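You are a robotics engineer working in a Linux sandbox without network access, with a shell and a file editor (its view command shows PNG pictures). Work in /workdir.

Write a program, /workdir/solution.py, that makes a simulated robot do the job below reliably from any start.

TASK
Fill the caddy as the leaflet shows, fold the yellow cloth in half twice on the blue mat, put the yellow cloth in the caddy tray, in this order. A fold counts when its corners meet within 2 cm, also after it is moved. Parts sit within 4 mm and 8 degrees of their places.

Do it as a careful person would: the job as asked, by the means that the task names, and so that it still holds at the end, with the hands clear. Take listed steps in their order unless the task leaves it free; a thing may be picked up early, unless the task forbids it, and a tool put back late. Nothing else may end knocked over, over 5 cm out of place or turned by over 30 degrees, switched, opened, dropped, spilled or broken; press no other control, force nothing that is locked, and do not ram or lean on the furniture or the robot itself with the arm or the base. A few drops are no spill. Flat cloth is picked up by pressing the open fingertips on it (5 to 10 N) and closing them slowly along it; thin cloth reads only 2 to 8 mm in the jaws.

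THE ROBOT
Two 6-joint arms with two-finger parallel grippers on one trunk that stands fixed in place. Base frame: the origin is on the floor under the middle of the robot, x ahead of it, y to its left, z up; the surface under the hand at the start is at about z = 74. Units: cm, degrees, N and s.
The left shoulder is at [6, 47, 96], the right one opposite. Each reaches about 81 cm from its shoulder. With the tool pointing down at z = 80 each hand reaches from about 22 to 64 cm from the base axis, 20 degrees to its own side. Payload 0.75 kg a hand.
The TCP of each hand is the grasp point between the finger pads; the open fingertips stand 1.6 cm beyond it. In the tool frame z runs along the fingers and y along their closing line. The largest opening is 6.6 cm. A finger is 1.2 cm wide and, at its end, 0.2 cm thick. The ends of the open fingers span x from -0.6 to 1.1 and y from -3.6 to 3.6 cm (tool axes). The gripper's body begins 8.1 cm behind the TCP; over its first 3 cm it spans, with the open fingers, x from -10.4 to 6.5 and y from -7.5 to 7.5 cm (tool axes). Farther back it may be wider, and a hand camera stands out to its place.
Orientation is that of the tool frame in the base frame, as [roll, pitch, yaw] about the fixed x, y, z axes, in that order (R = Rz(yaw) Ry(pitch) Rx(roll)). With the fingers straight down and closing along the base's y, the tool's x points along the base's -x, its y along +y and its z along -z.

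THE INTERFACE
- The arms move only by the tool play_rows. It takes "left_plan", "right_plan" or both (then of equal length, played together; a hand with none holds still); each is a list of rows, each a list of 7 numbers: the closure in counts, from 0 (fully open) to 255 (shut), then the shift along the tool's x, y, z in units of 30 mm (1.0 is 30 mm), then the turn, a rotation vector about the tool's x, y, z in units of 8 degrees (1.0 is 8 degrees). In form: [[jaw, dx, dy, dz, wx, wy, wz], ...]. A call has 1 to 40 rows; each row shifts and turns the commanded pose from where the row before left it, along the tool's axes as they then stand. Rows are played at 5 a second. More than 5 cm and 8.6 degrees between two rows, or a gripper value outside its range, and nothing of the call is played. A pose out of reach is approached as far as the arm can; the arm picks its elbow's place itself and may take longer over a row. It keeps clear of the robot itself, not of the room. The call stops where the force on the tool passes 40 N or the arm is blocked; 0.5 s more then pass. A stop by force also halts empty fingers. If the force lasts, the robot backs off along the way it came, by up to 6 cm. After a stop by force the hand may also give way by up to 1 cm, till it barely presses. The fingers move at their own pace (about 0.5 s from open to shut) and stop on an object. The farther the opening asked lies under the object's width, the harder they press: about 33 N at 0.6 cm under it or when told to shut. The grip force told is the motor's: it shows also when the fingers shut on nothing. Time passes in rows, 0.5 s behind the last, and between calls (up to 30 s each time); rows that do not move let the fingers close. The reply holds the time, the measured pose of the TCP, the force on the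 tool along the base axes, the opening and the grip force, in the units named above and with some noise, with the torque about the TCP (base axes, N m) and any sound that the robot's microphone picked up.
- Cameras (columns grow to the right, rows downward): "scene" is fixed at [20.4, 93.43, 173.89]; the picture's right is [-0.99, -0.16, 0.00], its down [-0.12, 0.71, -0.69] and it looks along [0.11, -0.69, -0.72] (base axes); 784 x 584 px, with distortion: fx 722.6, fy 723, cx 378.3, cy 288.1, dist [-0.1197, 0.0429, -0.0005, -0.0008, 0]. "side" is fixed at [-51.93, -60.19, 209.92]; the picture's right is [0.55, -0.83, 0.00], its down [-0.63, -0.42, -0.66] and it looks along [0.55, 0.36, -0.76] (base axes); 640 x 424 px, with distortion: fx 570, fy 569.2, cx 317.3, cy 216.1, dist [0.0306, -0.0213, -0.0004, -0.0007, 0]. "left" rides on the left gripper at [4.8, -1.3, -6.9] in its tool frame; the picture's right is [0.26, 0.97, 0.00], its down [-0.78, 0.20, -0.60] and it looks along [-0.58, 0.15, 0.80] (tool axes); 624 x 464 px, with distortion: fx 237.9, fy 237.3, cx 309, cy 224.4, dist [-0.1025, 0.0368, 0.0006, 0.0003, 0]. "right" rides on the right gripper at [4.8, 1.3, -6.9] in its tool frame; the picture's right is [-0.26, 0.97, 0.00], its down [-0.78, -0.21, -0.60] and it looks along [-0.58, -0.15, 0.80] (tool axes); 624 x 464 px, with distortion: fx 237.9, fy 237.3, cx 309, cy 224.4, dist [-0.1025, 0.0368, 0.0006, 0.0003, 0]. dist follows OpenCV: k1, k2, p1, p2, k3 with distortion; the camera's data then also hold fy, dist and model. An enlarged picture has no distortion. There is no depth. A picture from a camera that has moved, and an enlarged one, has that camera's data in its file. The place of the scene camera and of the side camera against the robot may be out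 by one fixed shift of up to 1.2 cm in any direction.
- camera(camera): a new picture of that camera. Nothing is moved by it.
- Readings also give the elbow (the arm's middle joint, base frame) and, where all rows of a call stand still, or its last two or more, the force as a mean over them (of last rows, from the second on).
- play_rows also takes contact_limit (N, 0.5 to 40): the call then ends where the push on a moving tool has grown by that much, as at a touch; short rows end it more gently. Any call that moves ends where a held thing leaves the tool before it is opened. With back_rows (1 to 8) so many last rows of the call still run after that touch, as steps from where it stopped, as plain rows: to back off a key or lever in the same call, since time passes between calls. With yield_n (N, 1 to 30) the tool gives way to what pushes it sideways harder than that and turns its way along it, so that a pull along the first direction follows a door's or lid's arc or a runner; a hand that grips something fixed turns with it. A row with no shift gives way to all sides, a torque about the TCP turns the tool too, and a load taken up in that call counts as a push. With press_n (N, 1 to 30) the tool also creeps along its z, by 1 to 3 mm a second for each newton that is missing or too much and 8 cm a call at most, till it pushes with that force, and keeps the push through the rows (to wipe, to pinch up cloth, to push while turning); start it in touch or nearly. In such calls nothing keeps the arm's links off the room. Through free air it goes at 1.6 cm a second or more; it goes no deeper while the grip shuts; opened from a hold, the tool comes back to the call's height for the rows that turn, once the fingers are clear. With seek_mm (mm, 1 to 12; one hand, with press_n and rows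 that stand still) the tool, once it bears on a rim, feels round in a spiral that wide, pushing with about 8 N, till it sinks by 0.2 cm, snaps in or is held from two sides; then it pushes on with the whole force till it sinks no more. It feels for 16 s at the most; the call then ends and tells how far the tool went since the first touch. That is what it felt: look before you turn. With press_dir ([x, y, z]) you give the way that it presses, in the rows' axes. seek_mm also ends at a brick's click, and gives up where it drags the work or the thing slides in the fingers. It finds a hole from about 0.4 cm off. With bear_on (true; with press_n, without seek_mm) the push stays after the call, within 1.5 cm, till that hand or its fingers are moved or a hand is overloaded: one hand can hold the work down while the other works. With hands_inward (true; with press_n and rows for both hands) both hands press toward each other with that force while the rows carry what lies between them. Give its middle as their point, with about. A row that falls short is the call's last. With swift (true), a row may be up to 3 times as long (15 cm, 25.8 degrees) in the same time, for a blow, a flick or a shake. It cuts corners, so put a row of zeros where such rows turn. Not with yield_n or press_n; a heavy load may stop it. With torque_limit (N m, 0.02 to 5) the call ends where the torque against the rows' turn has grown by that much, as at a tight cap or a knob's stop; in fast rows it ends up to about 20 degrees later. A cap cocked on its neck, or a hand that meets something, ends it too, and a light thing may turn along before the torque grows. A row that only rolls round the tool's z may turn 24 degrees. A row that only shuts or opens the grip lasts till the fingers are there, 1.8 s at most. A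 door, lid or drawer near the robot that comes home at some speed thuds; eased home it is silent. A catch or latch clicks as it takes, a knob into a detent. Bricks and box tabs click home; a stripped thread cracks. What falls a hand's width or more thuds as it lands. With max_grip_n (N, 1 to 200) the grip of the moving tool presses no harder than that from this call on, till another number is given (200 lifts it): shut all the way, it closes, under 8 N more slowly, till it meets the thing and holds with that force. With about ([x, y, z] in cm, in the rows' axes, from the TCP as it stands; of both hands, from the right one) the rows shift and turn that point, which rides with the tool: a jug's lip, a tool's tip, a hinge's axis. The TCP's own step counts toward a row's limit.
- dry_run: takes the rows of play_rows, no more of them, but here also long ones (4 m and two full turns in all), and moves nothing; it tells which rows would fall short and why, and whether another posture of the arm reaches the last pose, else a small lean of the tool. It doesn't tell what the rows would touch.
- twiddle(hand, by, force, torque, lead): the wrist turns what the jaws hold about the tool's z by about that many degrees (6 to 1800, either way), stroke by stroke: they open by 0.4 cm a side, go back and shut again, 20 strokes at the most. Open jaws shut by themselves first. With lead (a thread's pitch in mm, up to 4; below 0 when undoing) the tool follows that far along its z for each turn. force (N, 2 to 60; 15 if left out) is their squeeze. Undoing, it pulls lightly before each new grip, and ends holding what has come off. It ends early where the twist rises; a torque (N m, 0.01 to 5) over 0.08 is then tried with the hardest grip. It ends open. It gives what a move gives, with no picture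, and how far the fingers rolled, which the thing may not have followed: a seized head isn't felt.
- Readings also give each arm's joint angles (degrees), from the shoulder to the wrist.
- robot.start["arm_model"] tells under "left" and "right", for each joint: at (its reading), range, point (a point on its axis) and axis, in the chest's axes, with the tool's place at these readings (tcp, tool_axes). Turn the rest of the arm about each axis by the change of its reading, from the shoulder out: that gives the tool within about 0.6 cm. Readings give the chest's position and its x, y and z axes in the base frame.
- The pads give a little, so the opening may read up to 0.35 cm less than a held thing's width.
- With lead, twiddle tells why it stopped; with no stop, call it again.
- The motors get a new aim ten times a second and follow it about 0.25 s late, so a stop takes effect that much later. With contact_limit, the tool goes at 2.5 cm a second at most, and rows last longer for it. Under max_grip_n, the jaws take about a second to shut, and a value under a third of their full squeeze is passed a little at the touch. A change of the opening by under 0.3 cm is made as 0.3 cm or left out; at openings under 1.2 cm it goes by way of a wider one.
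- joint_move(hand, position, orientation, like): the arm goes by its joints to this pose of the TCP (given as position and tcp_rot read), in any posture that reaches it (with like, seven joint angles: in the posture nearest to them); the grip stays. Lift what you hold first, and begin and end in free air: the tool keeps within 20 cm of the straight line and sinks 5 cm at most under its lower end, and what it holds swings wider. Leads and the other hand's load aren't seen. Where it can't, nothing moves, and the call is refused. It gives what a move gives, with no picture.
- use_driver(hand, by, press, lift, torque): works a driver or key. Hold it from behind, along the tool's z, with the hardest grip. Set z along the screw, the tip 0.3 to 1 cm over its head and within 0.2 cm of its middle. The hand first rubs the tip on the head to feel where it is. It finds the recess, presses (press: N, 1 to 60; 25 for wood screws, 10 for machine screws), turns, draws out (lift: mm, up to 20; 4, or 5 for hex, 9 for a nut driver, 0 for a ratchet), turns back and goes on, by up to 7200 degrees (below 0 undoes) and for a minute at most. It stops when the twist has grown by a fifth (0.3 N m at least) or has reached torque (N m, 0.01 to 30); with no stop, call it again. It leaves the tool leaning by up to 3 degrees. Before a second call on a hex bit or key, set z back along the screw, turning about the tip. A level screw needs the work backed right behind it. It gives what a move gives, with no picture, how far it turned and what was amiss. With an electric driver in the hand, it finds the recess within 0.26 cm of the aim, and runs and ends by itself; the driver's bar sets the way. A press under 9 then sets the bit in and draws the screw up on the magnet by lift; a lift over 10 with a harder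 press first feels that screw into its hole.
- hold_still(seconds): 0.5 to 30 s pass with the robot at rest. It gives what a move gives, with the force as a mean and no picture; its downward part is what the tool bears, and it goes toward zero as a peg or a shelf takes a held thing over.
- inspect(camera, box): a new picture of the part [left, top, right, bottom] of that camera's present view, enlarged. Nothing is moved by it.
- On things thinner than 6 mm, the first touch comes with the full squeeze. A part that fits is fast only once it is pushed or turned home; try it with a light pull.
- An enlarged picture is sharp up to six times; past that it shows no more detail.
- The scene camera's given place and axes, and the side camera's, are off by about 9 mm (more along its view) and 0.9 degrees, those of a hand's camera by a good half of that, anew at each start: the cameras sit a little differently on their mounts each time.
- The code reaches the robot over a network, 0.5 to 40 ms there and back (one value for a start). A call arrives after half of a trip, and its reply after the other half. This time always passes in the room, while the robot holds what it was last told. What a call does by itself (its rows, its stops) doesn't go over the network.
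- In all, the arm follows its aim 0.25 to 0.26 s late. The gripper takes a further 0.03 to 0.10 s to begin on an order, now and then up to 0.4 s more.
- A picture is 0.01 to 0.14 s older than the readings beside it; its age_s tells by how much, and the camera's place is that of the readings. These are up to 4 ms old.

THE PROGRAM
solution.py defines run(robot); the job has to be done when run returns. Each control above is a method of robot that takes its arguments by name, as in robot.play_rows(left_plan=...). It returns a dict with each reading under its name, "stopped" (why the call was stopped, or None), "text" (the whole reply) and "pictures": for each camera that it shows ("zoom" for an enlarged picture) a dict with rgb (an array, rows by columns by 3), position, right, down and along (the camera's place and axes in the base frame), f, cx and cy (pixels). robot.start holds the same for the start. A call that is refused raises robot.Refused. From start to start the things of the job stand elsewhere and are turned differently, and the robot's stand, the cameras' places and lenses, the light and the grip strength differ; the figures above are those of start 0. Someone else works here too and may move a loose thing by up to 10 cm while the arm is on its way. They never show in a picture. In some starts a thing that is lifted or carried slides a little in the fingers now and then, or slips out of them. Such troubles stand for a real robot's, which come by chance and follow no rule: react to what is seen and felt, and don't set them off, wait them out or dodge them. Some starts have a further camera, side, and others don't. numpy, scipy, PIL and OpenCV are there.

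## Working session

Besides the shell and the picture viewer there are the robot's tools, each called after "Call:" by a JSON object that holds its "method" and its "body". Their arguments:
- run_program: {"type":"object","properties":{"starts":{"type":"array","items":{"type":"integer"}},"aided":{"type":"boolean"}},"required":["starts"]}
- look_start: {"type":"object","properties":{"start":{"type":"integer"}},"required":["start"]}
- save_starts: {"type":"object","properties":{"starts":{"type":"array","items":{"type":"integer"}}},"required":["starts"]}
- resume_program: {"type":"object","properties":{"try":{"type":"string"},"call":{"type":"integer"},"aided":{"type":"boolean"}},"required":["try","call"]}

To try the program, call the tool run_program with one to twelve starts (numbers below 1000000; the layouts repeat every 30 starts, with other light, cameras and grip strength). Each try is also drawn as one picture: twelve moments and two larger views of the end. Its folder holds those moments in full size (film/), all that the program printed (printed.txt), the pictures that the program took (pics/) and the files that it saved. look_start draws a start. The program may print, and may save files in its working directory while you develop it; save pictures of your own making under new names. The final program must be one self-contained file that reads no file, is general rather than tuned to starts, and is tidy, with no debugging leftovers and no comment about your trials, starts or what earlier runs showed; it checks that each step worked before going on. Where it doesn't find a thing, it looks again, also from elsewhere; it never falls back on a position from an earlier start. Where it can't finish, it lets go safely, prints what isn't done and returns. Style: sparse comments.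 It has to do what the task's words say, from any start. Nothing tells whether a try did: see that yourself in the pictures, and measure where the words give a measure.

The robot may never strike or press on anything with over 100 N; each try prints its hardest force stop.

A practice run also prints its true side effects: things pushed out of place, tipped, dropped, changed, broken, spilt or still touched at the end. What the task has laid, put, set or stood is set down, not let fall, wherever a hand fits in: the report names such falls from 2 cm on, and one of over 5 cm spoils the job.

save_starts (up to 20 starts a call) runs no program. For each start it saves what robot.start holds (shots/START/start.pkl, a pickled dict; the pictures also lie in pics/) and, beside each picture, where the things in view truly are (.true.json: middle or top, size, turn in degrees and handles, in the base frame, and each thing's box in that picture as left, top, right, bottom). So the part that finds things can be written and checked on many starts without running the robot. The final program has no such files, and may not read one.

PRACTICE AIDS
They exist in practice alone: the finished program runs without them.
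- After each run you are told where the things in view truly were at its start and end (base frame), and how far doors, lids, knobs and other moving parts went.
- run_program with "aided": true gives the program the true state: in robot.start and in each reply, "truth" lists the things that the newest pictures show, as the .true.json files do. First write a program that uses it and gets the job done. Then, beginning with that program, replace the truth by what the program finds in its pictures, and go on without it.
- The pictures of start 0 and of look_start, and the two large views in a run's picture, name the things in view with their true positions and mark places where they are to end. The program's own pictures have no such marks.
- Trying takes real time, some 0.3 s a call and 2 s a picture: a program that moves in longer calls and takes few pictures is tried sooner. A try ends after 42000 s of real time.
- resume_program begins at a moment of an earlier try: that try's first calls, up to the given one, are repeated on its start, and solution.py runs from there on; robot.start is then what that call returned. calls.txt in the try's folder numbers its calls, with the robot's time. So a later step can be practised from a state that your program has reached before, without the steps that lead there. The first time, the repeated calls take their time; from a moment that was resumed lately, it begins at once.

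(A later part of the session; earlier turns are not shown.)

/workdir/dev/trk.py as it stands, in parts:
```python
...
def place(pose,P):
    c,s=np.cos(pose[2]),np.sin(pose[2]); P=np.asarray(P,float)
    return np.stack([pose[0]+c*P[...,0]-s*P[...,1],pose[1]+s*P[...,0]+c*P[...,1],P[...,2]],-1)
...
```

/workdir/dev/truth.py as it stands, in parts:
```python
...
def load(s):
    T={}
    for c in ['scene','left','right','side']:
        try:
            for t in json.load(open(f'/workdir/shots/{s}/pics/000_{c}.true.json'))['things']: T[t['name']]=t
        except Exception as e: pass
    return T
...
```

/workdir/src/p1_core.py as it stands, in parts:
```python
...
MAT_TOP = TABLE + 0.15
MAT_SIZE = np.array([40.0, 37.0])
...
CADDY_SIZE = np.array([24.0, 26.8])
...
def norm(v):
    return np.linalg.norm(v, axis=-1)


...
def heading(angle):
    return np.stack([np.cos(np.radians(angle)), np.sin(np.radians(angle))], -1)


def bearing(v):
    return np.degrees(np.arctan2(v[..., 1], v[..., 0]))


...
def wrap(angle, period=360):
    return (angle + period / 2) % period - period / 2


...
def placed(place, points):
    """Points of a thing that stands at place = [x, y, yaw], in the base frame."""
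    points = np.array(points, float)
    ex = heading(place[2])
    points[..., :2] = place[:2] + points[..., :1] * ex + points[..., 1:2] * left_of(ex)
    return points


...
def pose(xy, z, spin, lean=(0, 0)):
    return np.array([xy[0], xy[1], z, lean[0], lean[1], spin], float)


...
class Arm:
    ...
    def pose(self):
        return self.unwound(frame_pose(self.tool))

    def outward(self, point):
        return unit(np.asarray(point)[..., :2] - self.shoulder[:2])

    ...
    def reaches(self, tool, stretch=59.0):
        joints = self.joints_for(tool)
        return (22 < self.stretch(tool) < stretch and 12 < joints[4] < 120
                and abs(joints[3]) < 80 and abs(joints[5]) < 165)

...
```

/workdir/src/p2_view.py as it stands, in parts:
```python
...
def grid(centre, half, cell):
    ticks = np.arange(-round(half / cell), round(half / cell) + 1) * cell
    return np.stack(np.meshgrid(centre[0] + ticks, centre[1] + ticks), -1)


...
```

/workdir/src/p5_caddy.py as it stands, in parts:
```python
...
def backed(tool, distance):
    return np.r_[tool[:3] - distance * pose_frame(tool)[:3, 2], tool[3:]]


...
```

```bash
cd /workdir; cat dev/truth.py dev/mont.py; ls runs/013_start0 runs/012_start7 runs/007_start0; cat runs/013_start0/log.txt | cut -c1-170
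```

```text
import json,pickle,numpy as np
def load(s):
    T={}
    for c in ['scene','left','right','side']:
        try:
            for t in json.load(open(f'/workdir/shots/{s}/pics/000_{c}.true.json'))['things']: T[t['name']]=t
        except Exception as e: pass
    return T
def start(s): return pickle.load(open(f'/workdir/shots/{s}/start.pkl','rb'))
NAMES=('air duster','putty pot','screen spray','swab tube','keyboard brush')
import sys, cv2, numpy as np
def mont(files, out, cols=3, scale=1.0, labels=None):
    ims=[]
    for i,f in enumerate(files):
        im=cv2.imread(f) if isinstance(f,str) else f.copy()
        if scale!=1: im=cv2.resize(im,None,fx=scale,fy=scale,interpolation=cv2.INTER_AREA if scale<1 else cv2.INTER_CUBIC)
        lab = labels[i] if labels else (f[-40:] if isinstance(f,str) else str(i))
        cv2.putText(im,lab,(4,14),cv2.FONT_HERSHEY_SIMPLEX,0.45,(0,0,0),3); cv2.putText(im,lab,(4,14),cv2.FONT_HERSHEY_SIMPLEX,0.45,(255,255,255),1)
        ims.append(im)
    h=max(i.shape[0] for i in ims); w=max(i.shape[1] for i in ims)
    rows=(len(ims)+cols-1)//cols
    M=np.zeros((rows*h,cols*w,3),np.uint8)
    for k,im in enumerate(ims):
        r,c=divmod(k,cols); M[r*h:r*h+im.shape[0],c*w:c*w+im.shape[1]]=im
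    cv2.imwrite(out,M)
if __name__=='__main__':
    mont(sys.argv[4:],sys.argv[1],int(sys.argv[2]),float(sys.argv[3]))
runs/007_start0:
calls.txt
film
film.png
log.pkl
pics
printed.txt
solution.py
trk.pkl

runs/012_start7:
calls.txt
film
film.png
log.pkl
log.txt
pics
printed.txt
solution.py

runs/013_start0:
calls.txt
film
film.png
log.pkl
log.txt
pics
printed.txt
solution.py
[48 83] again air duster [-0.05  0.  ]
[48 83] air duster ('right', array([20.  , 87.54, 33.32,  0.86]))
[54 94] grip 4.28 32.5 [-0.05 -0.05] [ 2.51 -0.    7.27]
[58 100] hover [0.39 0.08 0.92] 4.28 [2.6 3.1 1.5]
[60 106] dipped [-0.59 -0.04 -2.58] 4.25 [-19.4 -13.2   2.6]
[62 108] down [-0.32 -0.02 -2.59] 4.25 [-10.6  -7.3   7.5]
[67 112] done [-0.67 -0.51  0.17] [0.05 0.05] [74.4, 86.2] 0
[71 118] again putty pot [ 0.   -0.05]
[71 118] putty pot ('right', array([12.  , 51.91, 59.58,  0.85]))
[77 128] grip 3.66 31.3 [-0.1  0. ] [0.88 0.   4.51]
[82 137] hover [ 0.24 -0.04  0.98] 3.66 [-4.1 -2.3  0.5]
[84 143] dipped [-0.03  0.1  -2.03] 3.66 [-19.1 -10.5   1.4]
[86 144] down [ 0.05  0.02 -2.62] 3.66 [-8.4 -5.3  6.6]
[91 149] done [-0.31 -0.2  -0.26] [0.   0.05] [74.4, 80.0] 0
[95 155] again screen spray [0.   0.05]
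[95 155] again keyboard brush [ 0.2 -0.9]
[95 155] screen spray ('right', array([ 4.  , -8.12, 55.9 ,  0.84]))
[101 164] grip 3.07 30.8 [0. 0.] [0.3  0.   5.92]
[105 171] hover [0.37 0.06 0.92] 3.07 [14.2  5.2 -3.5]
[107 177] dipped [ 0.   -0.1  -1.39] 3.07 [-16.   -8.7   0.1]
[109 179] down [ 0.19 -0.18 -2.81] 3.07 [4.9 1.4 6. ]
[114 184] done [ 0.   -0.04 -0.14] [ 0.05 -0.05] [74.4, 85.0] 0
[118 189] again swab tube [-0.05  0.  ]
[118 189] again keyboard brush [-0.25  0.9 ]
[118 189] swab tube ('right', array([ 0.  , 58.1 , 82.29,  0.8 ]))
[124 199] grip 2.54 31.8 [0. 0.] [-0.02  0.    6.23]
[127 206] hover [0.39 0.11 0.73] 2.54 [ 7.8  3.4 -4.8]
[129 212] dipped [-0.07 -0.18 -1.2 ] 2.54 [-16.9  -5.9   0.3]
[131 214] down [-0.02 -0.23 -2.68] 2.54 [ 2.6 -0.4  7.3]
[136 220] done [ 0.04 -0.01  0.06] [0.05 0.  ] [74.4, 82.5] 0
[140 225] again keyboard brush [ 0.   -0.05]
[140 225] keyboard brush ('right', array([12.  , 52.77, 78.9 ,  0.8 ]))
[146 236] grip 2.05 30.7 [-0.05 -0.1 ] [ 1.   -0.    4.43]
[148 242] hover [0.27 0.08 0.81] 2.05 [13.6  3.1 -2.8]
[150 247] dipped [ 0.08  0.06 -1.44] 2.05 [-12.6  -3.    1.9]
[152 249] down [ 0.14 -0.12 -2.56] 2.05 [-9.4 -2.9  8.8]
[157 255] done [ 0.06 -0.07  0.09] [ 1.2  -0.45] [74.4, 82.1] 0
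```

View /workdir/start0/pics/000_scene.png

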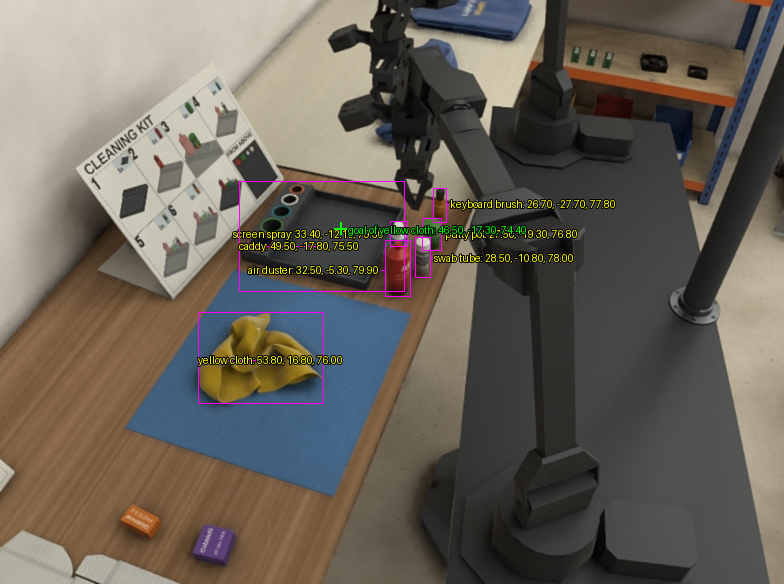

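```bash
cd /workdir && python3 -c "
import sys; sys.path.insert(0,'dev')
import truth as T, numpy as np
t=T.load(0); print(t.keys()); print(t['yellow cloth']); print(t['caddy']); print([v for k,v in t.items() if 'mat' in k])
for s in range(30):
    t=T.load(s); c=t['caddy']; 
    p=np.array(c.get('middle',c.get('position'))[:2]); yaw=c.get('turn', c.get('yaw'))
    print(s,p,yaw,t['yellow cloth'].get('middle'),t['yellow cloth'].get('lies_open'))
" 2>&1 | cut -c1-700; sed -n 1,80p dev/e3.py | cut -c1-200
```

```text
Traceback (most recent call last):
  File "<string>", line 7, in <module>
    p=np.array(c.get('middle',c.get('position'))[:2]); yaw=c.get('turn', c.get('yaw'))
               ~~~~~~~~~~~~~~~~~~~~~~~~~~~~~~~~~^^^^
TypeError: 'NoneType' object is not subscriptable
dict_keys(['air duster', 'putty pot', 'screen spray', 'swab tube', 'keyboard brush', 'yellow cloth', 'blue mat', 'caddy tray', 'caddy'])
{'name': 'yellow cloth', 'centre': [53.8, 16.8, 76.0], 'corners': [[60.6, 10.0, 74.4], [57.9, 26.8, 75.7], [41.8, 19.5, 75.6], [55.4, 5.0, 74.3]], 'top_z': 80.8, 'own_corners': [[41.8, 19.5, 75.6], [45.9, 15.8, 74.3], [55.4, 5.0, 74.3], [58.7, 21.7, 77.6]], 'lies_open': 0.29, 'box': [267, 161, 329, 208]}
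{'name': 'caddy', 'centre': [49.5, -17.8, 75.5], 'size': [24.0, 26.8, 3.0], 'yaw': -100.0, 'tilt': 0, 'foot_top_z': [74.0, 77.0], 'box': [325, 193, 442, 293]}
[{'name': 'blue mat', 'top': [50.5, 17.5, 74.2], 'size': [39.6, 36.6], 'yaw': -100.0}]
def run(robot):
    L=Arm(robot,'left'); R=Arm(robot,'right'); T=truth(robot.start)
    rng=np.random.default_rng(1); log=[]
    m=np.array(T['blue mat']['top']); c=np.array(T['caddy']['centre'])
    def reach(a,p,Rm):
        w=np.array(p)-20*Rm[:,2]-[6,47 if a is L else -47,96]
        return 25<np.linalg.norm(w)<58
    def shot(a):
        r=robot.camera(camera=a.name); pic={k:v for k,v in r['pictures'][a.name].items() if k!='rgb'}
        log.append(dict(hand=a.name,pic=pic,r={k:v for k,v in a.r.items() if k not in('pictures','text')},cmd=(a.p.copy(),a.R.copy())))
    L.go([30,35,108],down(0),step=4.5)
    for a in (R,L):
        n=0
        while n<24:
            if a is R: p=[c[0]+rng.uniform(-22,6),c[1]+rng.uniform(-14,18),rng.uniform(91,106)]; yaw=rng.uniform(-10,80)
            else: p=[m[0]+rng.uniform(-16,6),m[1]+rng.uniform(-20,8),rng.uniform(90,108)]; yaw=rng.uniform(-80,10)
            tilt=rng.uniform(-25,45); Rm=down(yaw,tilt)
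            if tilt>10: p[2]=min(p[2],96)
            if not reach(a,p,Rm) or p[0]<28: continue
            a.go(p,Rm,step=4.5,turn=8,wait=1); shot(a); n+=1
        if a is R: R.go([30,-35,108],down(0),step=4.5)
    for a in (L,R):
        a.go([30,35 if a is L else -35,105],down(0),step=4.5)
        for j in (0,60,120,180,255):
            a.go(a.p,jaw=j,n=1,wait=2); shot(a)
    pickle.dump(dict(log=log,T=T),open('log.pkl','wb'))
```

View /workdir/runs/007_start0/film.png

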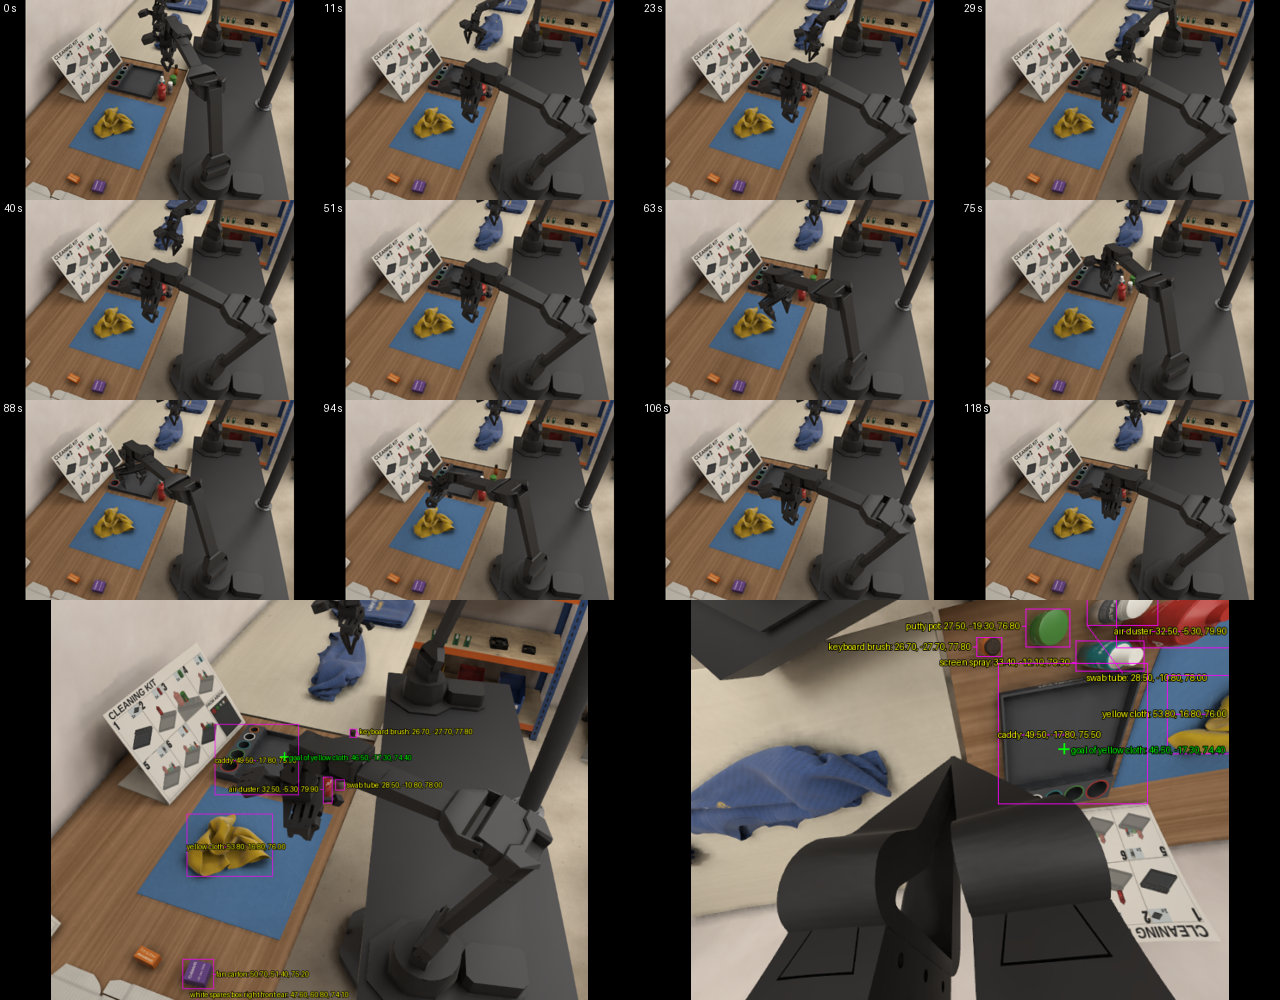

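```bash
cd /workdir && python3 -c "
import sys; sys.path.insert(0,'dev')
import truth as T, numpy as np
for s in range(30):
    t=T.load(s); c=t['caddy']; m=np.array(t['blue mat']['top'][:2]); p=np.array(c['centre'][:2])
    print(s,m,c['yaw'],'L %.0f R %.0f'%(np.linalg.norm(m-[6,47]),np.linalg.norm(m-[6,-47])),'caddy L %.0f R %.0f'%(np.linalg.norm(p-[6,47]),np.linalg.norm(p-[6,-47])))
"
```

```text
0 [50.5 17.5] -100.0 L 53 R 78 caddy L 78 R 52
1 [48.1 17.8] -76.0 L 51 R 77 caddy L 83 R 64
2 [41.6 21.3] -94.0 L 44 R 77 caddy L 72 R 50
3 [48.1 19.7] -87.0 L 50 R 79 caddy L 79 R 59
4 [40.6 37.5] -82.0 L 36 R 91 caddy L 62 R 68
5 [48.7 17. ] -78.0 L 52 R 77 caddy L 84 R 63
6 [39.3 29.8] -76.0 L 37 R 84 caddy L 68 R 64
7 [42.7 18. ] -77.0 L 47 R 75 caddy L 79 R 59
8 [46.5 36.4] -100.0 L 42 R 93 caddy L 60 R 62
9 [46.  22.9] -98.0 L 47 R 81 caddy L 72 R 53
10 [48.2 34.4] -94.0 L 44 R 92 caddy L 66 R 64
11 [56. 25.] -95.0 L 55 R 88 caddy L 77 R 63
12 [48.9 23.2] -77.0 L 49 R 82 caddy L 80 R 67
13 [40.6 14.6] -80.0 L 47 R 71 caddy L 80 R 53
14 [38.1 21.4] -79.0 L 41 R 76 caddy L 73 R 56
15 [41.8 21.2] -85.0 L 44 R 77 caddy L 74 R 55
16 [51.  18.7] -97.0 L 53 R 80 caddy L 78 R 55
17 [42.6 24.2] -82.0 L 43 R 80 caddy L 73 R 60
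18 [43.1 25. ] -85.0 L 43 R 81 caddy L 72 R 59
19 [49.1 19.9] -77.0 L 51 R 80 caddy L 82 R 65
20 [46.2  3.7] -86.0 L 59 R 65 caddy L 91 R 50
21 [42.4 31. ] -87.0 L 40 R 86 caddy L 67 R 61
22 [49.9 21.3] -102.0 L 51 R 81 caddy L 74 R 53
23 [39.5 12.9] -80.0 L 48 R 69 caddy L 81 R 52
24 [40.  24.7] -89.0 L 41 R 79 caddy L 70 R 54
25 [50.3 23.5] -98.0 L 50 R 83 caddy L 74 R 57
26 [51.9 20. ] -103.0 L 53 R 81 caddy L 76 R 54
27 [39.5 25.9] -82.0 L 40 R 80 caddy L 70 R 58
28 [59.4 29.1] -101.0 L 56 R 93 caddy L 74 R 66
29 [35.2 23.2] -77.0 L 38 R 76 caddy L 71 R 56
```

View /workdir/runs/006_start0/film.png

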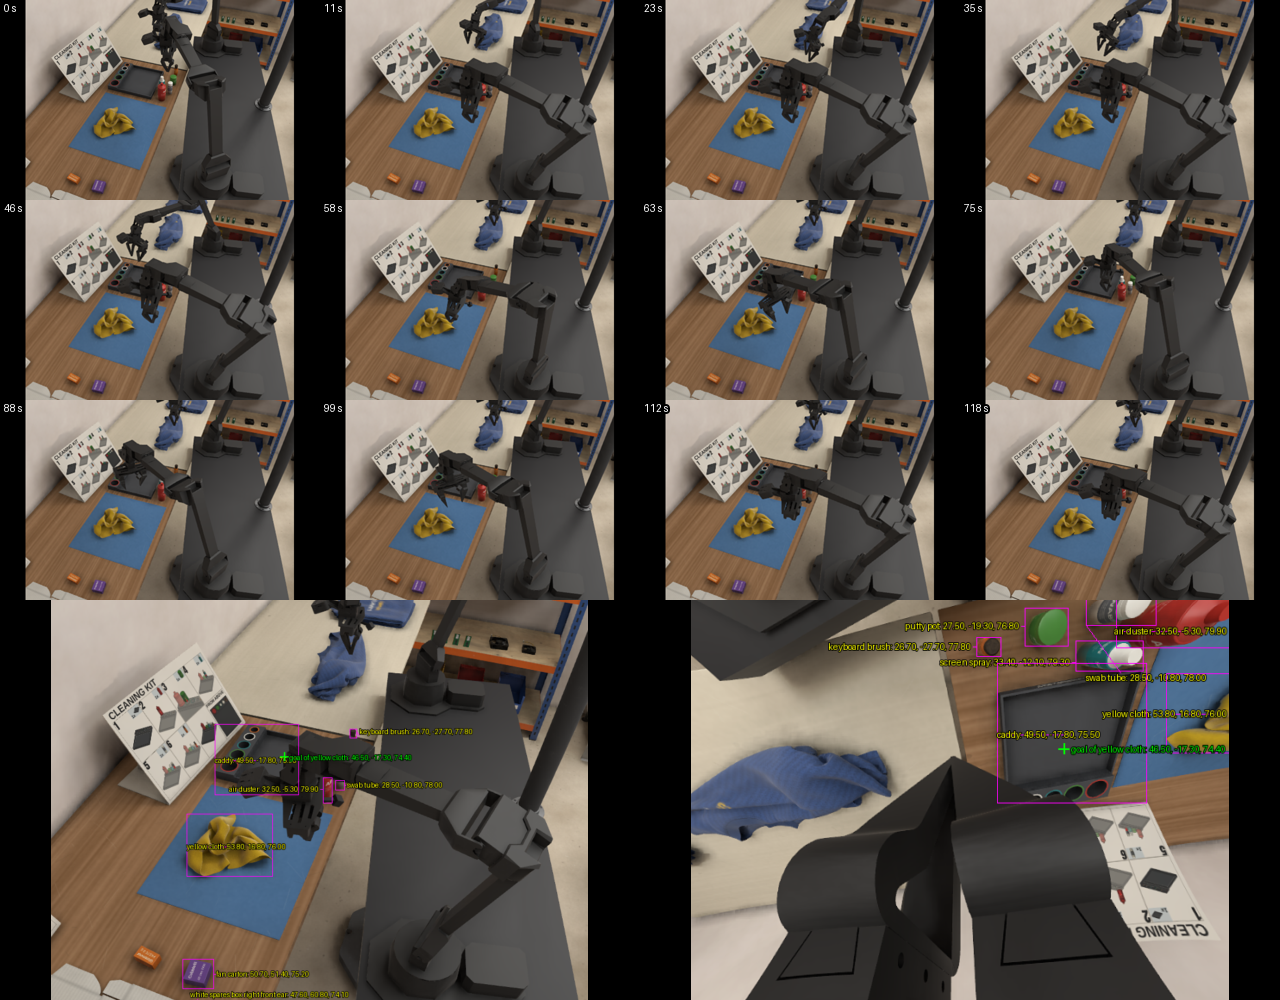

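View /workdir/runs/005_start0/film.png

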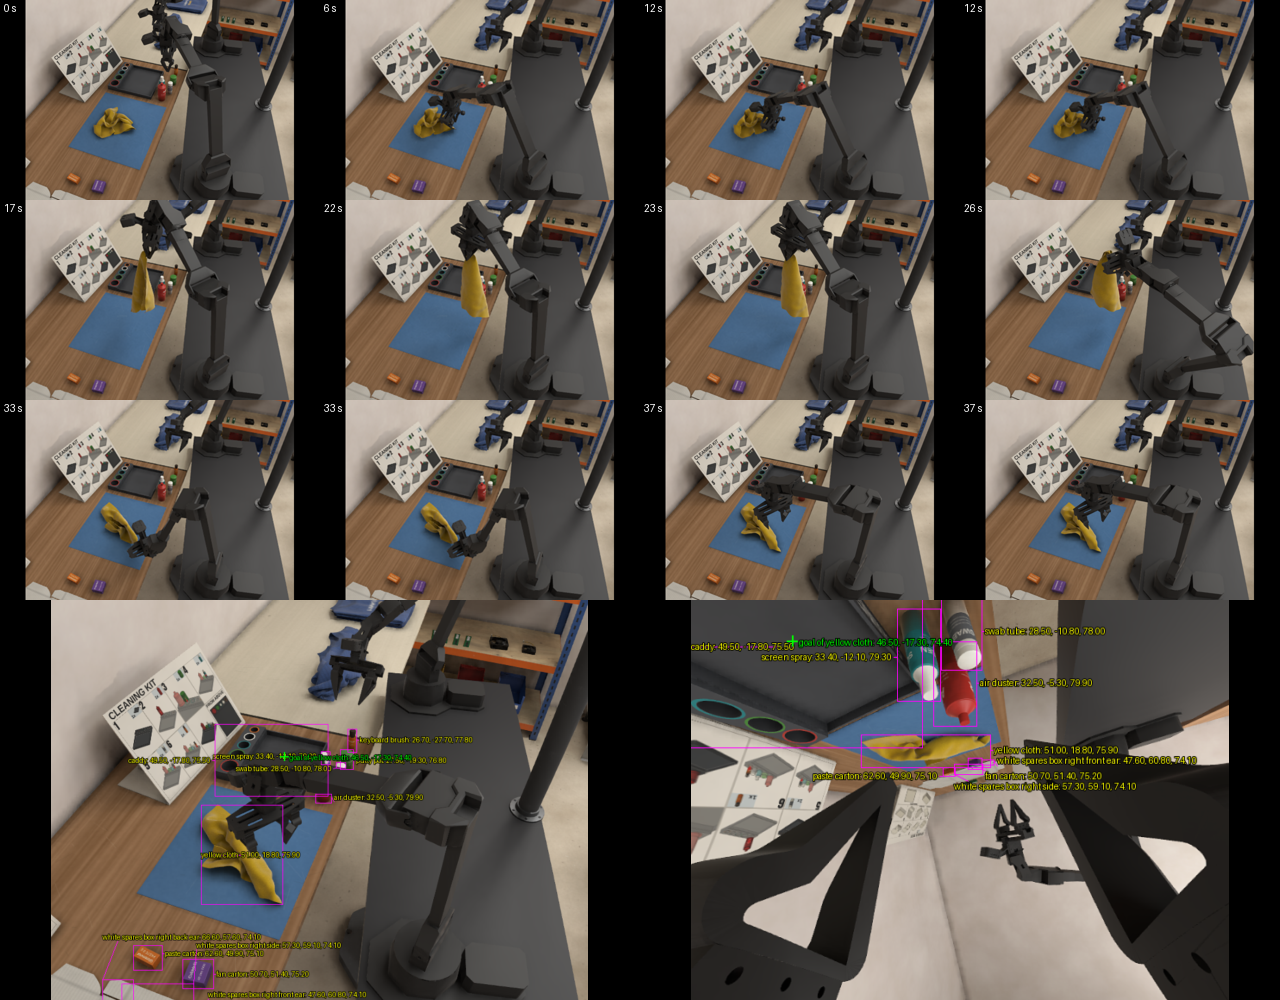

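```bash
cd /workdir
cat > src/p6_cloth.py <<'EOF'


# ---------------------------------------------------------------- handling cloth

CLOTH = 28.0
TIP = 1.6


def fingertips(arm):
    return (arm.tool @ [0, 0, TIP, 1])[:3]


def pinching(arm, point, ridge):
    """The most upright pose with both fingertips level at the point, closing across the ridge."""
    ahead = bearing(arm.outward(point))
    yaw = ahead + wrap(ridge - ahead, 180)
    for tilt in sorted(range(-30, 43, 3), key=abs):
        tool = backed(pose(point, MAT_TOP, yaw, tilt * heading(yaw)), TIP)
        if arm.reaches(tool, 57 + abs(tilt) / 15):
            return tool
    return None


def dangling(arm, point, spin):
    """The most upright pose with the fingertips at this point in the air."""
    tools = [backed(pose(point, point[2], spin, tilt * arm.outward(point)), TIP)
             for tilt in sorted(range(-30, 91, 2), key=abs)]
    return next((tool for tool in tools if arm.reaches(tool, min(56 + norm(tool[3:5]) / 15, 59.8))),
                None) if True else None


def outside(place, size, points):
    """How far the points lie outside a rectangle; negative inside it."""
    local = placed(np.array([0, 0, -place[2]]), np.asarray(points)[..., :2] - place[:2])
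    return (np.abs(local) - size / 2).max(-1)


def choose_bench(left, right, mat, caddy):
    """Place of the spread cloth: its near right corner, and the way its right edge runs."""
    def lean(arm, point):
        distance = norm(point - arm.shoulder[:2])
        return max(distance - 60, 0) + 10 * max(distance - 71, 27 - distance, 28 - point[0], 0)

    def cost(bench):
        corner, *others = placed(bench, [(1, 1), (1, CLOTH - 1), (1, 1.3 * CLOTH), (0.85 * CLOTH, 0.55 * CLOTH)])
        strip = placed(bench, CLOTH * np.array([(0, 0), (0, 1), (0.5, 0), (0.5, 1)]))
        far = placed(bench, CLOTH * np.array([(1, 0), (1, 1)]))
        track = placed(bench, [(x, 0) for x in range(0, 37, 4)])
        return (lean(right, corner) + 0.5 * max(lean(left, point) for point in others)
                + np.maximum(outside(mat, MAT_SIZE, strip) + 3, 0).max() ** 2
                + 0.5 * np.maximum(outside(mat, MAT_SIZE, far) + 2, 0).sum()
                + 2 * max(5 - outside(caddy, CADDY_SIZE, track).min(), 0) ** 2)

    return min((np.r_[spot, yaw] for spot in grid(mat[:2] - 14, 12, 1.0).reshape(-1, 2)
                for yaw in range(-36, 25, 4)), key=cost)
EOF
cat > dev/bench.py <<'EOF'
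from off import *
import time
D=load('013_start0',state=False); L,R=D['arms']['left'],D['arms']['right']
ims=[]
for s in range(30):
    t=TR.load(s); c=np.r_[t['caddy']['centre'][:2],t['caddy']['yaw']]; m=np.r_[t['blue mat']['top'][:2],c[2]]
    t0=time.time(); b=choose_bench(L,R,m,c)
    P=placed(b,[(1,1),(1,27),(1,36.4),(24,15.4)])
    print(s,b,'R %.0f'%norm(P[0]-R.shoulder[:2]),'Rfar %.0f'%norm(placed(b,[32,1])-R.shoulder[:2]),'L',norm(P[1:]-L.shoulder[:2]).round(),'x',P[:3,0].round(),'off',outside(m,MAT_SIZE,placed(b,[(0,0),(0,28),(14,0),(14,28),(28,0),(28,28)])).round(),'%.1f'%(time.time()-t0))
EOF
cd dev && python3 bench.py
```

```text
0 [33.5  4.5 -8. ] R 60 Rfar 76 L [36. 34. 62.] x [35. 38. 40.] off [-4. -3. -5. -7. -5. -6.] 1.4
1 [37.1 -1.2 12. ] R 57 Rfar 82 L [34. 27. 59.] x [38. 32. 31.] off [-3. -4. -4. -8. -3. -5.] 1.3
2 [27.6  7.3 -8. ] R 60 Rfar 74 L [29. 28. 55.] x [29. 32. 34.] off [-5. -7. -4. -8. -3. -2.] 1.1
3 [34.1  2.7  4. ] R 58 Rfar 80 L [32. 28. 58.] x [35. 33. 33.] off [-4. -3. -4. -8. -4. -6.] 1.1
4 [32.6 17.5  8. ] R 71 Rfar 91 L [24. 23. 49.] x [33. 30. 29.] off [ -1.  -8.  -1. -11.  -1.  -1.] 1.2
5 [37.7 -2.  12. ] R 56 Rfar 82 L [35. 28. 59.] x [38. 33. 31.] off [-4. -4. -4. -8. -4. -5.] 1.3
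6 [34.3 14.8  4. ] R 69 Rfar 89 L [28. 27. 53.] x [35. 33. 33.] off [-7. -6. -4. -8.  1.  5.] 1.3
7 [36.7 -1.  12. ] R 57 Rfar 82 L [34. 27. 58.] x [37. 32. 30.] off [-3. -9. -3. -9. -1. -0.] 1.2
8 [28.5 19.4 -8. ] R 71 Rfar 83 L [27. 30. 51.] x [30. 33. 35.] off [ -0.  -3.  -1. -11.  -1.  -6.] 1.2
9 [28.   7.9 -8. ] R 60 Rfar 74 L [30. 28. 55.] x [29. 33. 34.] off [-3. -3. -3. -9. -3. -6.] 1.2
10 [31.2 17.4 -4. ] R 70 Rfar 85 L [28. 29. 53.] x [32. 34. 35.] off [ -2.  -3.  -2. -10.  -2.  -6.] 1.4
11 [39.  9. -4.] R 66 Rfar 85 L [38. 37. 63.] x [40. 42. 43.] off [-3. -2. -3. -9. -3. -7.] 1.4
12 [38.9  3.2 12. ] R 61 Rfar 86 L [33. 27. 58.] x [40. 34. 32.] off [-3. -5. -3. -9. -2. -4.] 1.3
13 [30.6  0.6  0. ] R 55 Rfar 75 L [32. 27. 58.] x [32. 32. 32.] off [-6. -4. -6. -7. -3.  2.] 1.4
14 [34.1  5.4  4. ] R 61 Rfar 82 L [31. 27. 57.] x [35. 33. 33.] off [-5. -7. -3. -8.  2.  6.] 1.3
15 [31.8  5.2  0. ] R 60 Rfar 79 L [31. 27. 56.] x [33. 33. 33.] off [-5. -7. -4. -8. -2.  0.] 1.3
16 [35.   3.7 -4. ] R 60 Rfar 79 L [36. 33. 62.] x [36. 38. 39.] off [-3. -3. -4. -8. -5. -6.] 1.4
17 [34.6  7.2  4. ] R 63 Rfar 83 L [31. 27. 56.] x [36. 34. 33.] off [-4. -8. -3. -9. -1.  1.] 1.3
18 [32.1  9.   0. ] R 63 Rfar 81 L [29. 27. 55.] x [33. 33. 33.] off [-5. -7. -4. -8. -3. -1.] 1.3
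19 [38.1  0.9 12. ] R 59 Rfar 84 L [34. 28. 58.] x [39. 33. 32.] off [-4. -4. -4. -8. -3. -5.] 1.3
20 [31.2 -8.3  4. ] R 48 Rfar 71 L [37. 30. 61.] x [32. 30. 30.] off [-3. -3. -9. -3. -6. -3.] 1.3
21 [32.4 14.   0. ] R 68 Rfar 85 L [28. 28. 53.] x [33. 33. 33.] off [-4. -8. -3. -9. -1.  0.] 1.3
22 [ 30.9   7.3 -12. ] R 61 Rfar 74 L [34. 34. 59.] x [32. 37. 39.] off [ -2.  -3.  -2. -10.  -2.  -6.] 1.4
23 [29.5 -1.1  0. ] R 53 Rfar 73 L [32. 27. 58.] x [30. 30. 30.] off [-6. -4. -6. -7. -3.  2.] 1.3
24 [27.  11.7 -8. ] R 64 Rfar 76 L [27. 27. 52.] x [28. 32. 33.] off [-5. -5. -5. -7. -3.  0.] 1.1
25 [32.3  8.5 -8. ] R 63 Rfar 78 L [33. 32. 59.] x [33. 37. 38.] off [-3. -3. -3. -9. -3. -6.] 1.2
26 [ 32.9   6.  -12. ] R 61 Rfar 75 L [37. 36. 62.] x [34. 39. 41.] off [ -2.  -3.  -2. -10.  -3.  -6.] 1.2
27 [29.5 12.9 -4. ] R 66 Rfar 81 L [27. 27. 53.] x [31. 32. 33.] off [-7. -4. -6. -7. -3.  3.] 1.2
28 [ 39.4  14.1 -12. ] R 71 Rfar 85 L [41. 42. 64.] x [41. 46. 48.] off [ -1.  -2.  -1. -11.  -1.  -7.] 1.3
29 [30.2 11.2 -4. ] R 64 Rfar 80 L [29. 28. 54.] x [31. 33. 34.] off [-9. -4. -5. -4.  1.  9.] 1.3
```

```bash
cd /workdir && cat > dev/bench.py <<'EOF'
from off import *
import time
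D=load('013_start0',state=False); L,R=D['arms']['left'],D['arms']['right']
def bench(mat,caddy,xmin):
    best=(1e9,)
    spots=grid(mat[:2]-14,16,1.0).reshape(-1,1,2)
    for yaw in range(-48,25,3):
        at=lambda *p: spots+placed(np.array([0,0,yaw]),p)
        over=lambda v: np.maximum(v,0).max(-1)
        dR=lambda p: norm(p-R.shoulder[:2]); dL=lambda p: norm(p-L.shoulder[:2])
        hard=np.max([over(dR(at((1,1)))-70),over(dR(at((31,1)))-77.5),over(25-dL(at((1,27)))),over(dL(at((24,15)))-70),over(xmin-at((1,1),(1,27))[...,0]),
             over(3.5-outside(caddy,CADDY_SIZE,at(*[(x,0) for x in range(0,33,4)]))), over(outside(mat,MAT_SIZE,at((0,0),(0,28),(28,0),(28,28)))-5)],0)
        soft=np.maximum(outside(mat,MAT_SIZE,at((0,0),(0,28),(28,0),(28,28),(14,0),(14,28)))+2,0).sum(-1)+.3*over(dR(at((1,1)))-60)
        c=20*hard+soft; i=c.argmin(); best=min(best,(c[i],hard[i],tuple(np.r_[spots[i,0],yaw])))
    return best
for s in range(30):
    t=TR.load(s); c=np.r_[t['caddy']['centre'][:2],t['caddy']['yaw']]; m=np.r_[t['blue mat']['top'][:2],c[2]]
    _,h,b=bench(m,c,25); b=np.array(b)
    P=placed(b,[(1,1),(1,27),(1,36.4),(24,15.4)])
    print(s,'%.1f'%h,b,'rel %.0f'%(b[2]-c[2]-90),'R %.0f'%norm(P[0]-R.shoulder[:2]),'L',norm(P[1:]-L.shoulder[:2]).round(),'x',P[:2,0].round(),'off',outside(m,MAT_SIZE,placed(b,[(0,0),(0,28),(14,0),(14,28),(28,0),(28,28)])).round())
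EOF
cd dev && python3 bench.py; cd ..; python3 dev/mont.py view/a.png 2 0.8 shots/29/pics/000_scene.png shots/4/pics/000_scene.png
```

```text
0 0.0 [32.5  2.5 -9. ] rel 1 R 57 L [36. 34. 62.] x [34. 38.] off [ -2.  -3.  -2. -10.  -3.  -6.]
1 0.0 [33.1  2.8  0. ] rel -14 R 58 L [33. 29. 59.] x [34. 34.] off [-0. -4. -6. -7. -2. -3.]
2 0.0 [24.6  7.3 -9. ] rel -5 R 59 L [27. 26. 53.] x [26. 30.] off [-3. -5. -4. -8. -2. -4.]
3 0.0 [33.1  1.7  3. ] rel 0 R 57 L [32. 28. 58.] x [34. 33.] off [-3. -3. -3. -9. -3. -6.]
4 3.2 [22.6 21.5 -9. ] rel -17 R 72 L [22. 25. 45.] x [24. 28.] off [  2.  -7.  -3. -11.   2.  -4.]
5 0.0 [34.7  1.   0. ] rel -12 R 57 L [35. 31. 61.] x [36. 36.] off [-1. -5. -4. -8. -1. -2.]
6 0.9 [ 24.3  19.8 -12. ] rel -26 R 70 L [25. 28. 48.] x [25. 31.] off [-2. -1. -8. -7. -2.  2.]
7 0.0 [29.7  1.   6. ] rel -7 R 55 L [29. 23. 54.] x [31. 28.] off [-2. -5. -5. -8. -3. -4.]
8 1.5 [ 24.5  20.4 -12. ] rel -2 R 71 L [25. 28. 48.] x [26. 31.] off [  0.  -1.   0. -12.   1.  -8.]
9 0.0 [28.   7.9 -9. ] rel -1 R 60 L [30. 29. 55.] x [29. 33.] off [ -3.  -3.  -2. -10.  -2.  -6.]
10 1.2 [ 23.2  20.4 -12. ] rel -8 R 71 L [24. 27. 47.] x [24. 30.] off [  5.   2.  -2. -10.  -0. -11.]
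11 0.0 [ 32.  15. -18.] rel -13 R 68 L [36. 38. 59.] x [33. 41.] off [ 5. -2. -5. -8. -2. -8.]
12 0.0 [29.9  8.2 -3. ] rel -16 R 61 L [29. 27. 55.] x [31. 32.] off [ 3. -3. -6. -7. -2. -6.]
13 0.0 [26.6 -0.4  0. ] rel -10 R 52 L [30. 24. 55.] x [28. 28.] off [-2. -5. -5. -7. -3. -2.]
14 0.0 [29.1  2.4  9. ] rel -2 R 56 L [27. 20. 51.] x [30. 26.] off [-3. -7. -3. -9. -2. -2.]
15 0.0 [26.8  5.2  0. ] rel -5 R 57 L [26. 22. 52.] x [28. 28.] off [-2. -5. -4. -8. -3. -5.]
16 0.0 [34.   2.7 -6. ] rel 1 R 58 L [36. 34. 62.] x [35. 38.] off [ -2.  -3.  -2. -10.  -3.  -6.]
17 0.0 [28.6  6.2  3. ] rel -5 R 59 L [26. 22. 52.] x [30. 28.] off [-2. -5. -3. -9. -2. -5.]
18 0.0 [28.1  8.   0. ] rel -5 R 61 L [26. 23. 52.] x [29. 29.] off [-2. -5. -3. -9. -2. -5.]
19 0.0 [32.1  5.9 -3. ] rel -16 R 60 L [32. 29. 58.] x [33. 35.] off [ 1. -3. -6. -7. -2. -4.]
20 0.0 [ 31.2 -14.3   3. ] rel -1 R 43 L [42. 35. 66.] x [32. 31.] off [-2. -3. -3. -9. -3. -6.]
21 0.3 [ 24.4  19.  -12. ] rel -15 R 70 L [25. 28. 49.] x [26. 31.] off [ 0. -4. -5. -8. -2. -3.]
22 0.0 [ 30.9   7.3 -12. ] rel 0 R 61 L [34. 34. 59.] x [32. 37.] off [ -2.  -3.  -2. -10.  -2.  -6.]
23 0.0 [25.5 -2.1  0. ] rel -10 R 50 L [30. 24. 55.] x [26. 26.] off [-2. -5. -5. -7. -3. -2.]
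24 0.0 [27.   7.7  0. ] rel -1 R 60 L [25. 22. 51.] x [28. 28.] off [-3. -6. -3. -9. -3. -3.]
25 0.0 [32.3  8.5 -9. ] rel -1 R 63 L [34. 33. 59.] x [33. 38.] off [ -3.  -3.  -2. -10.  -2.  -6.]
26 0.0 [ 32.9   6.  -12. ] rel 1 R 61 L [37. 36. 62.] x [34. 39.] off [ -2.  -3.  -2. -10.  -3.  -6.]
27 0.0 [26.5 12.9 -6. ] rel -14 R 65 L [25. 25. 51.] x [28. 30.] off [-4. -4. -6. -7. -2.  1.]
28 1.5 [ 32.4  17.1 -18. ] rel -7 R 70 L [36. 39. 59.] x [34. 42.] off [  6.   2.  -1. -11.   0. -12.]
29 0.2 [28.2  4.2  9. ] rel -4 R 57 L [25. 19. 50.] x [29. 25.] off [ -3.  -9.  -2. -10.  -1.   0.]
```

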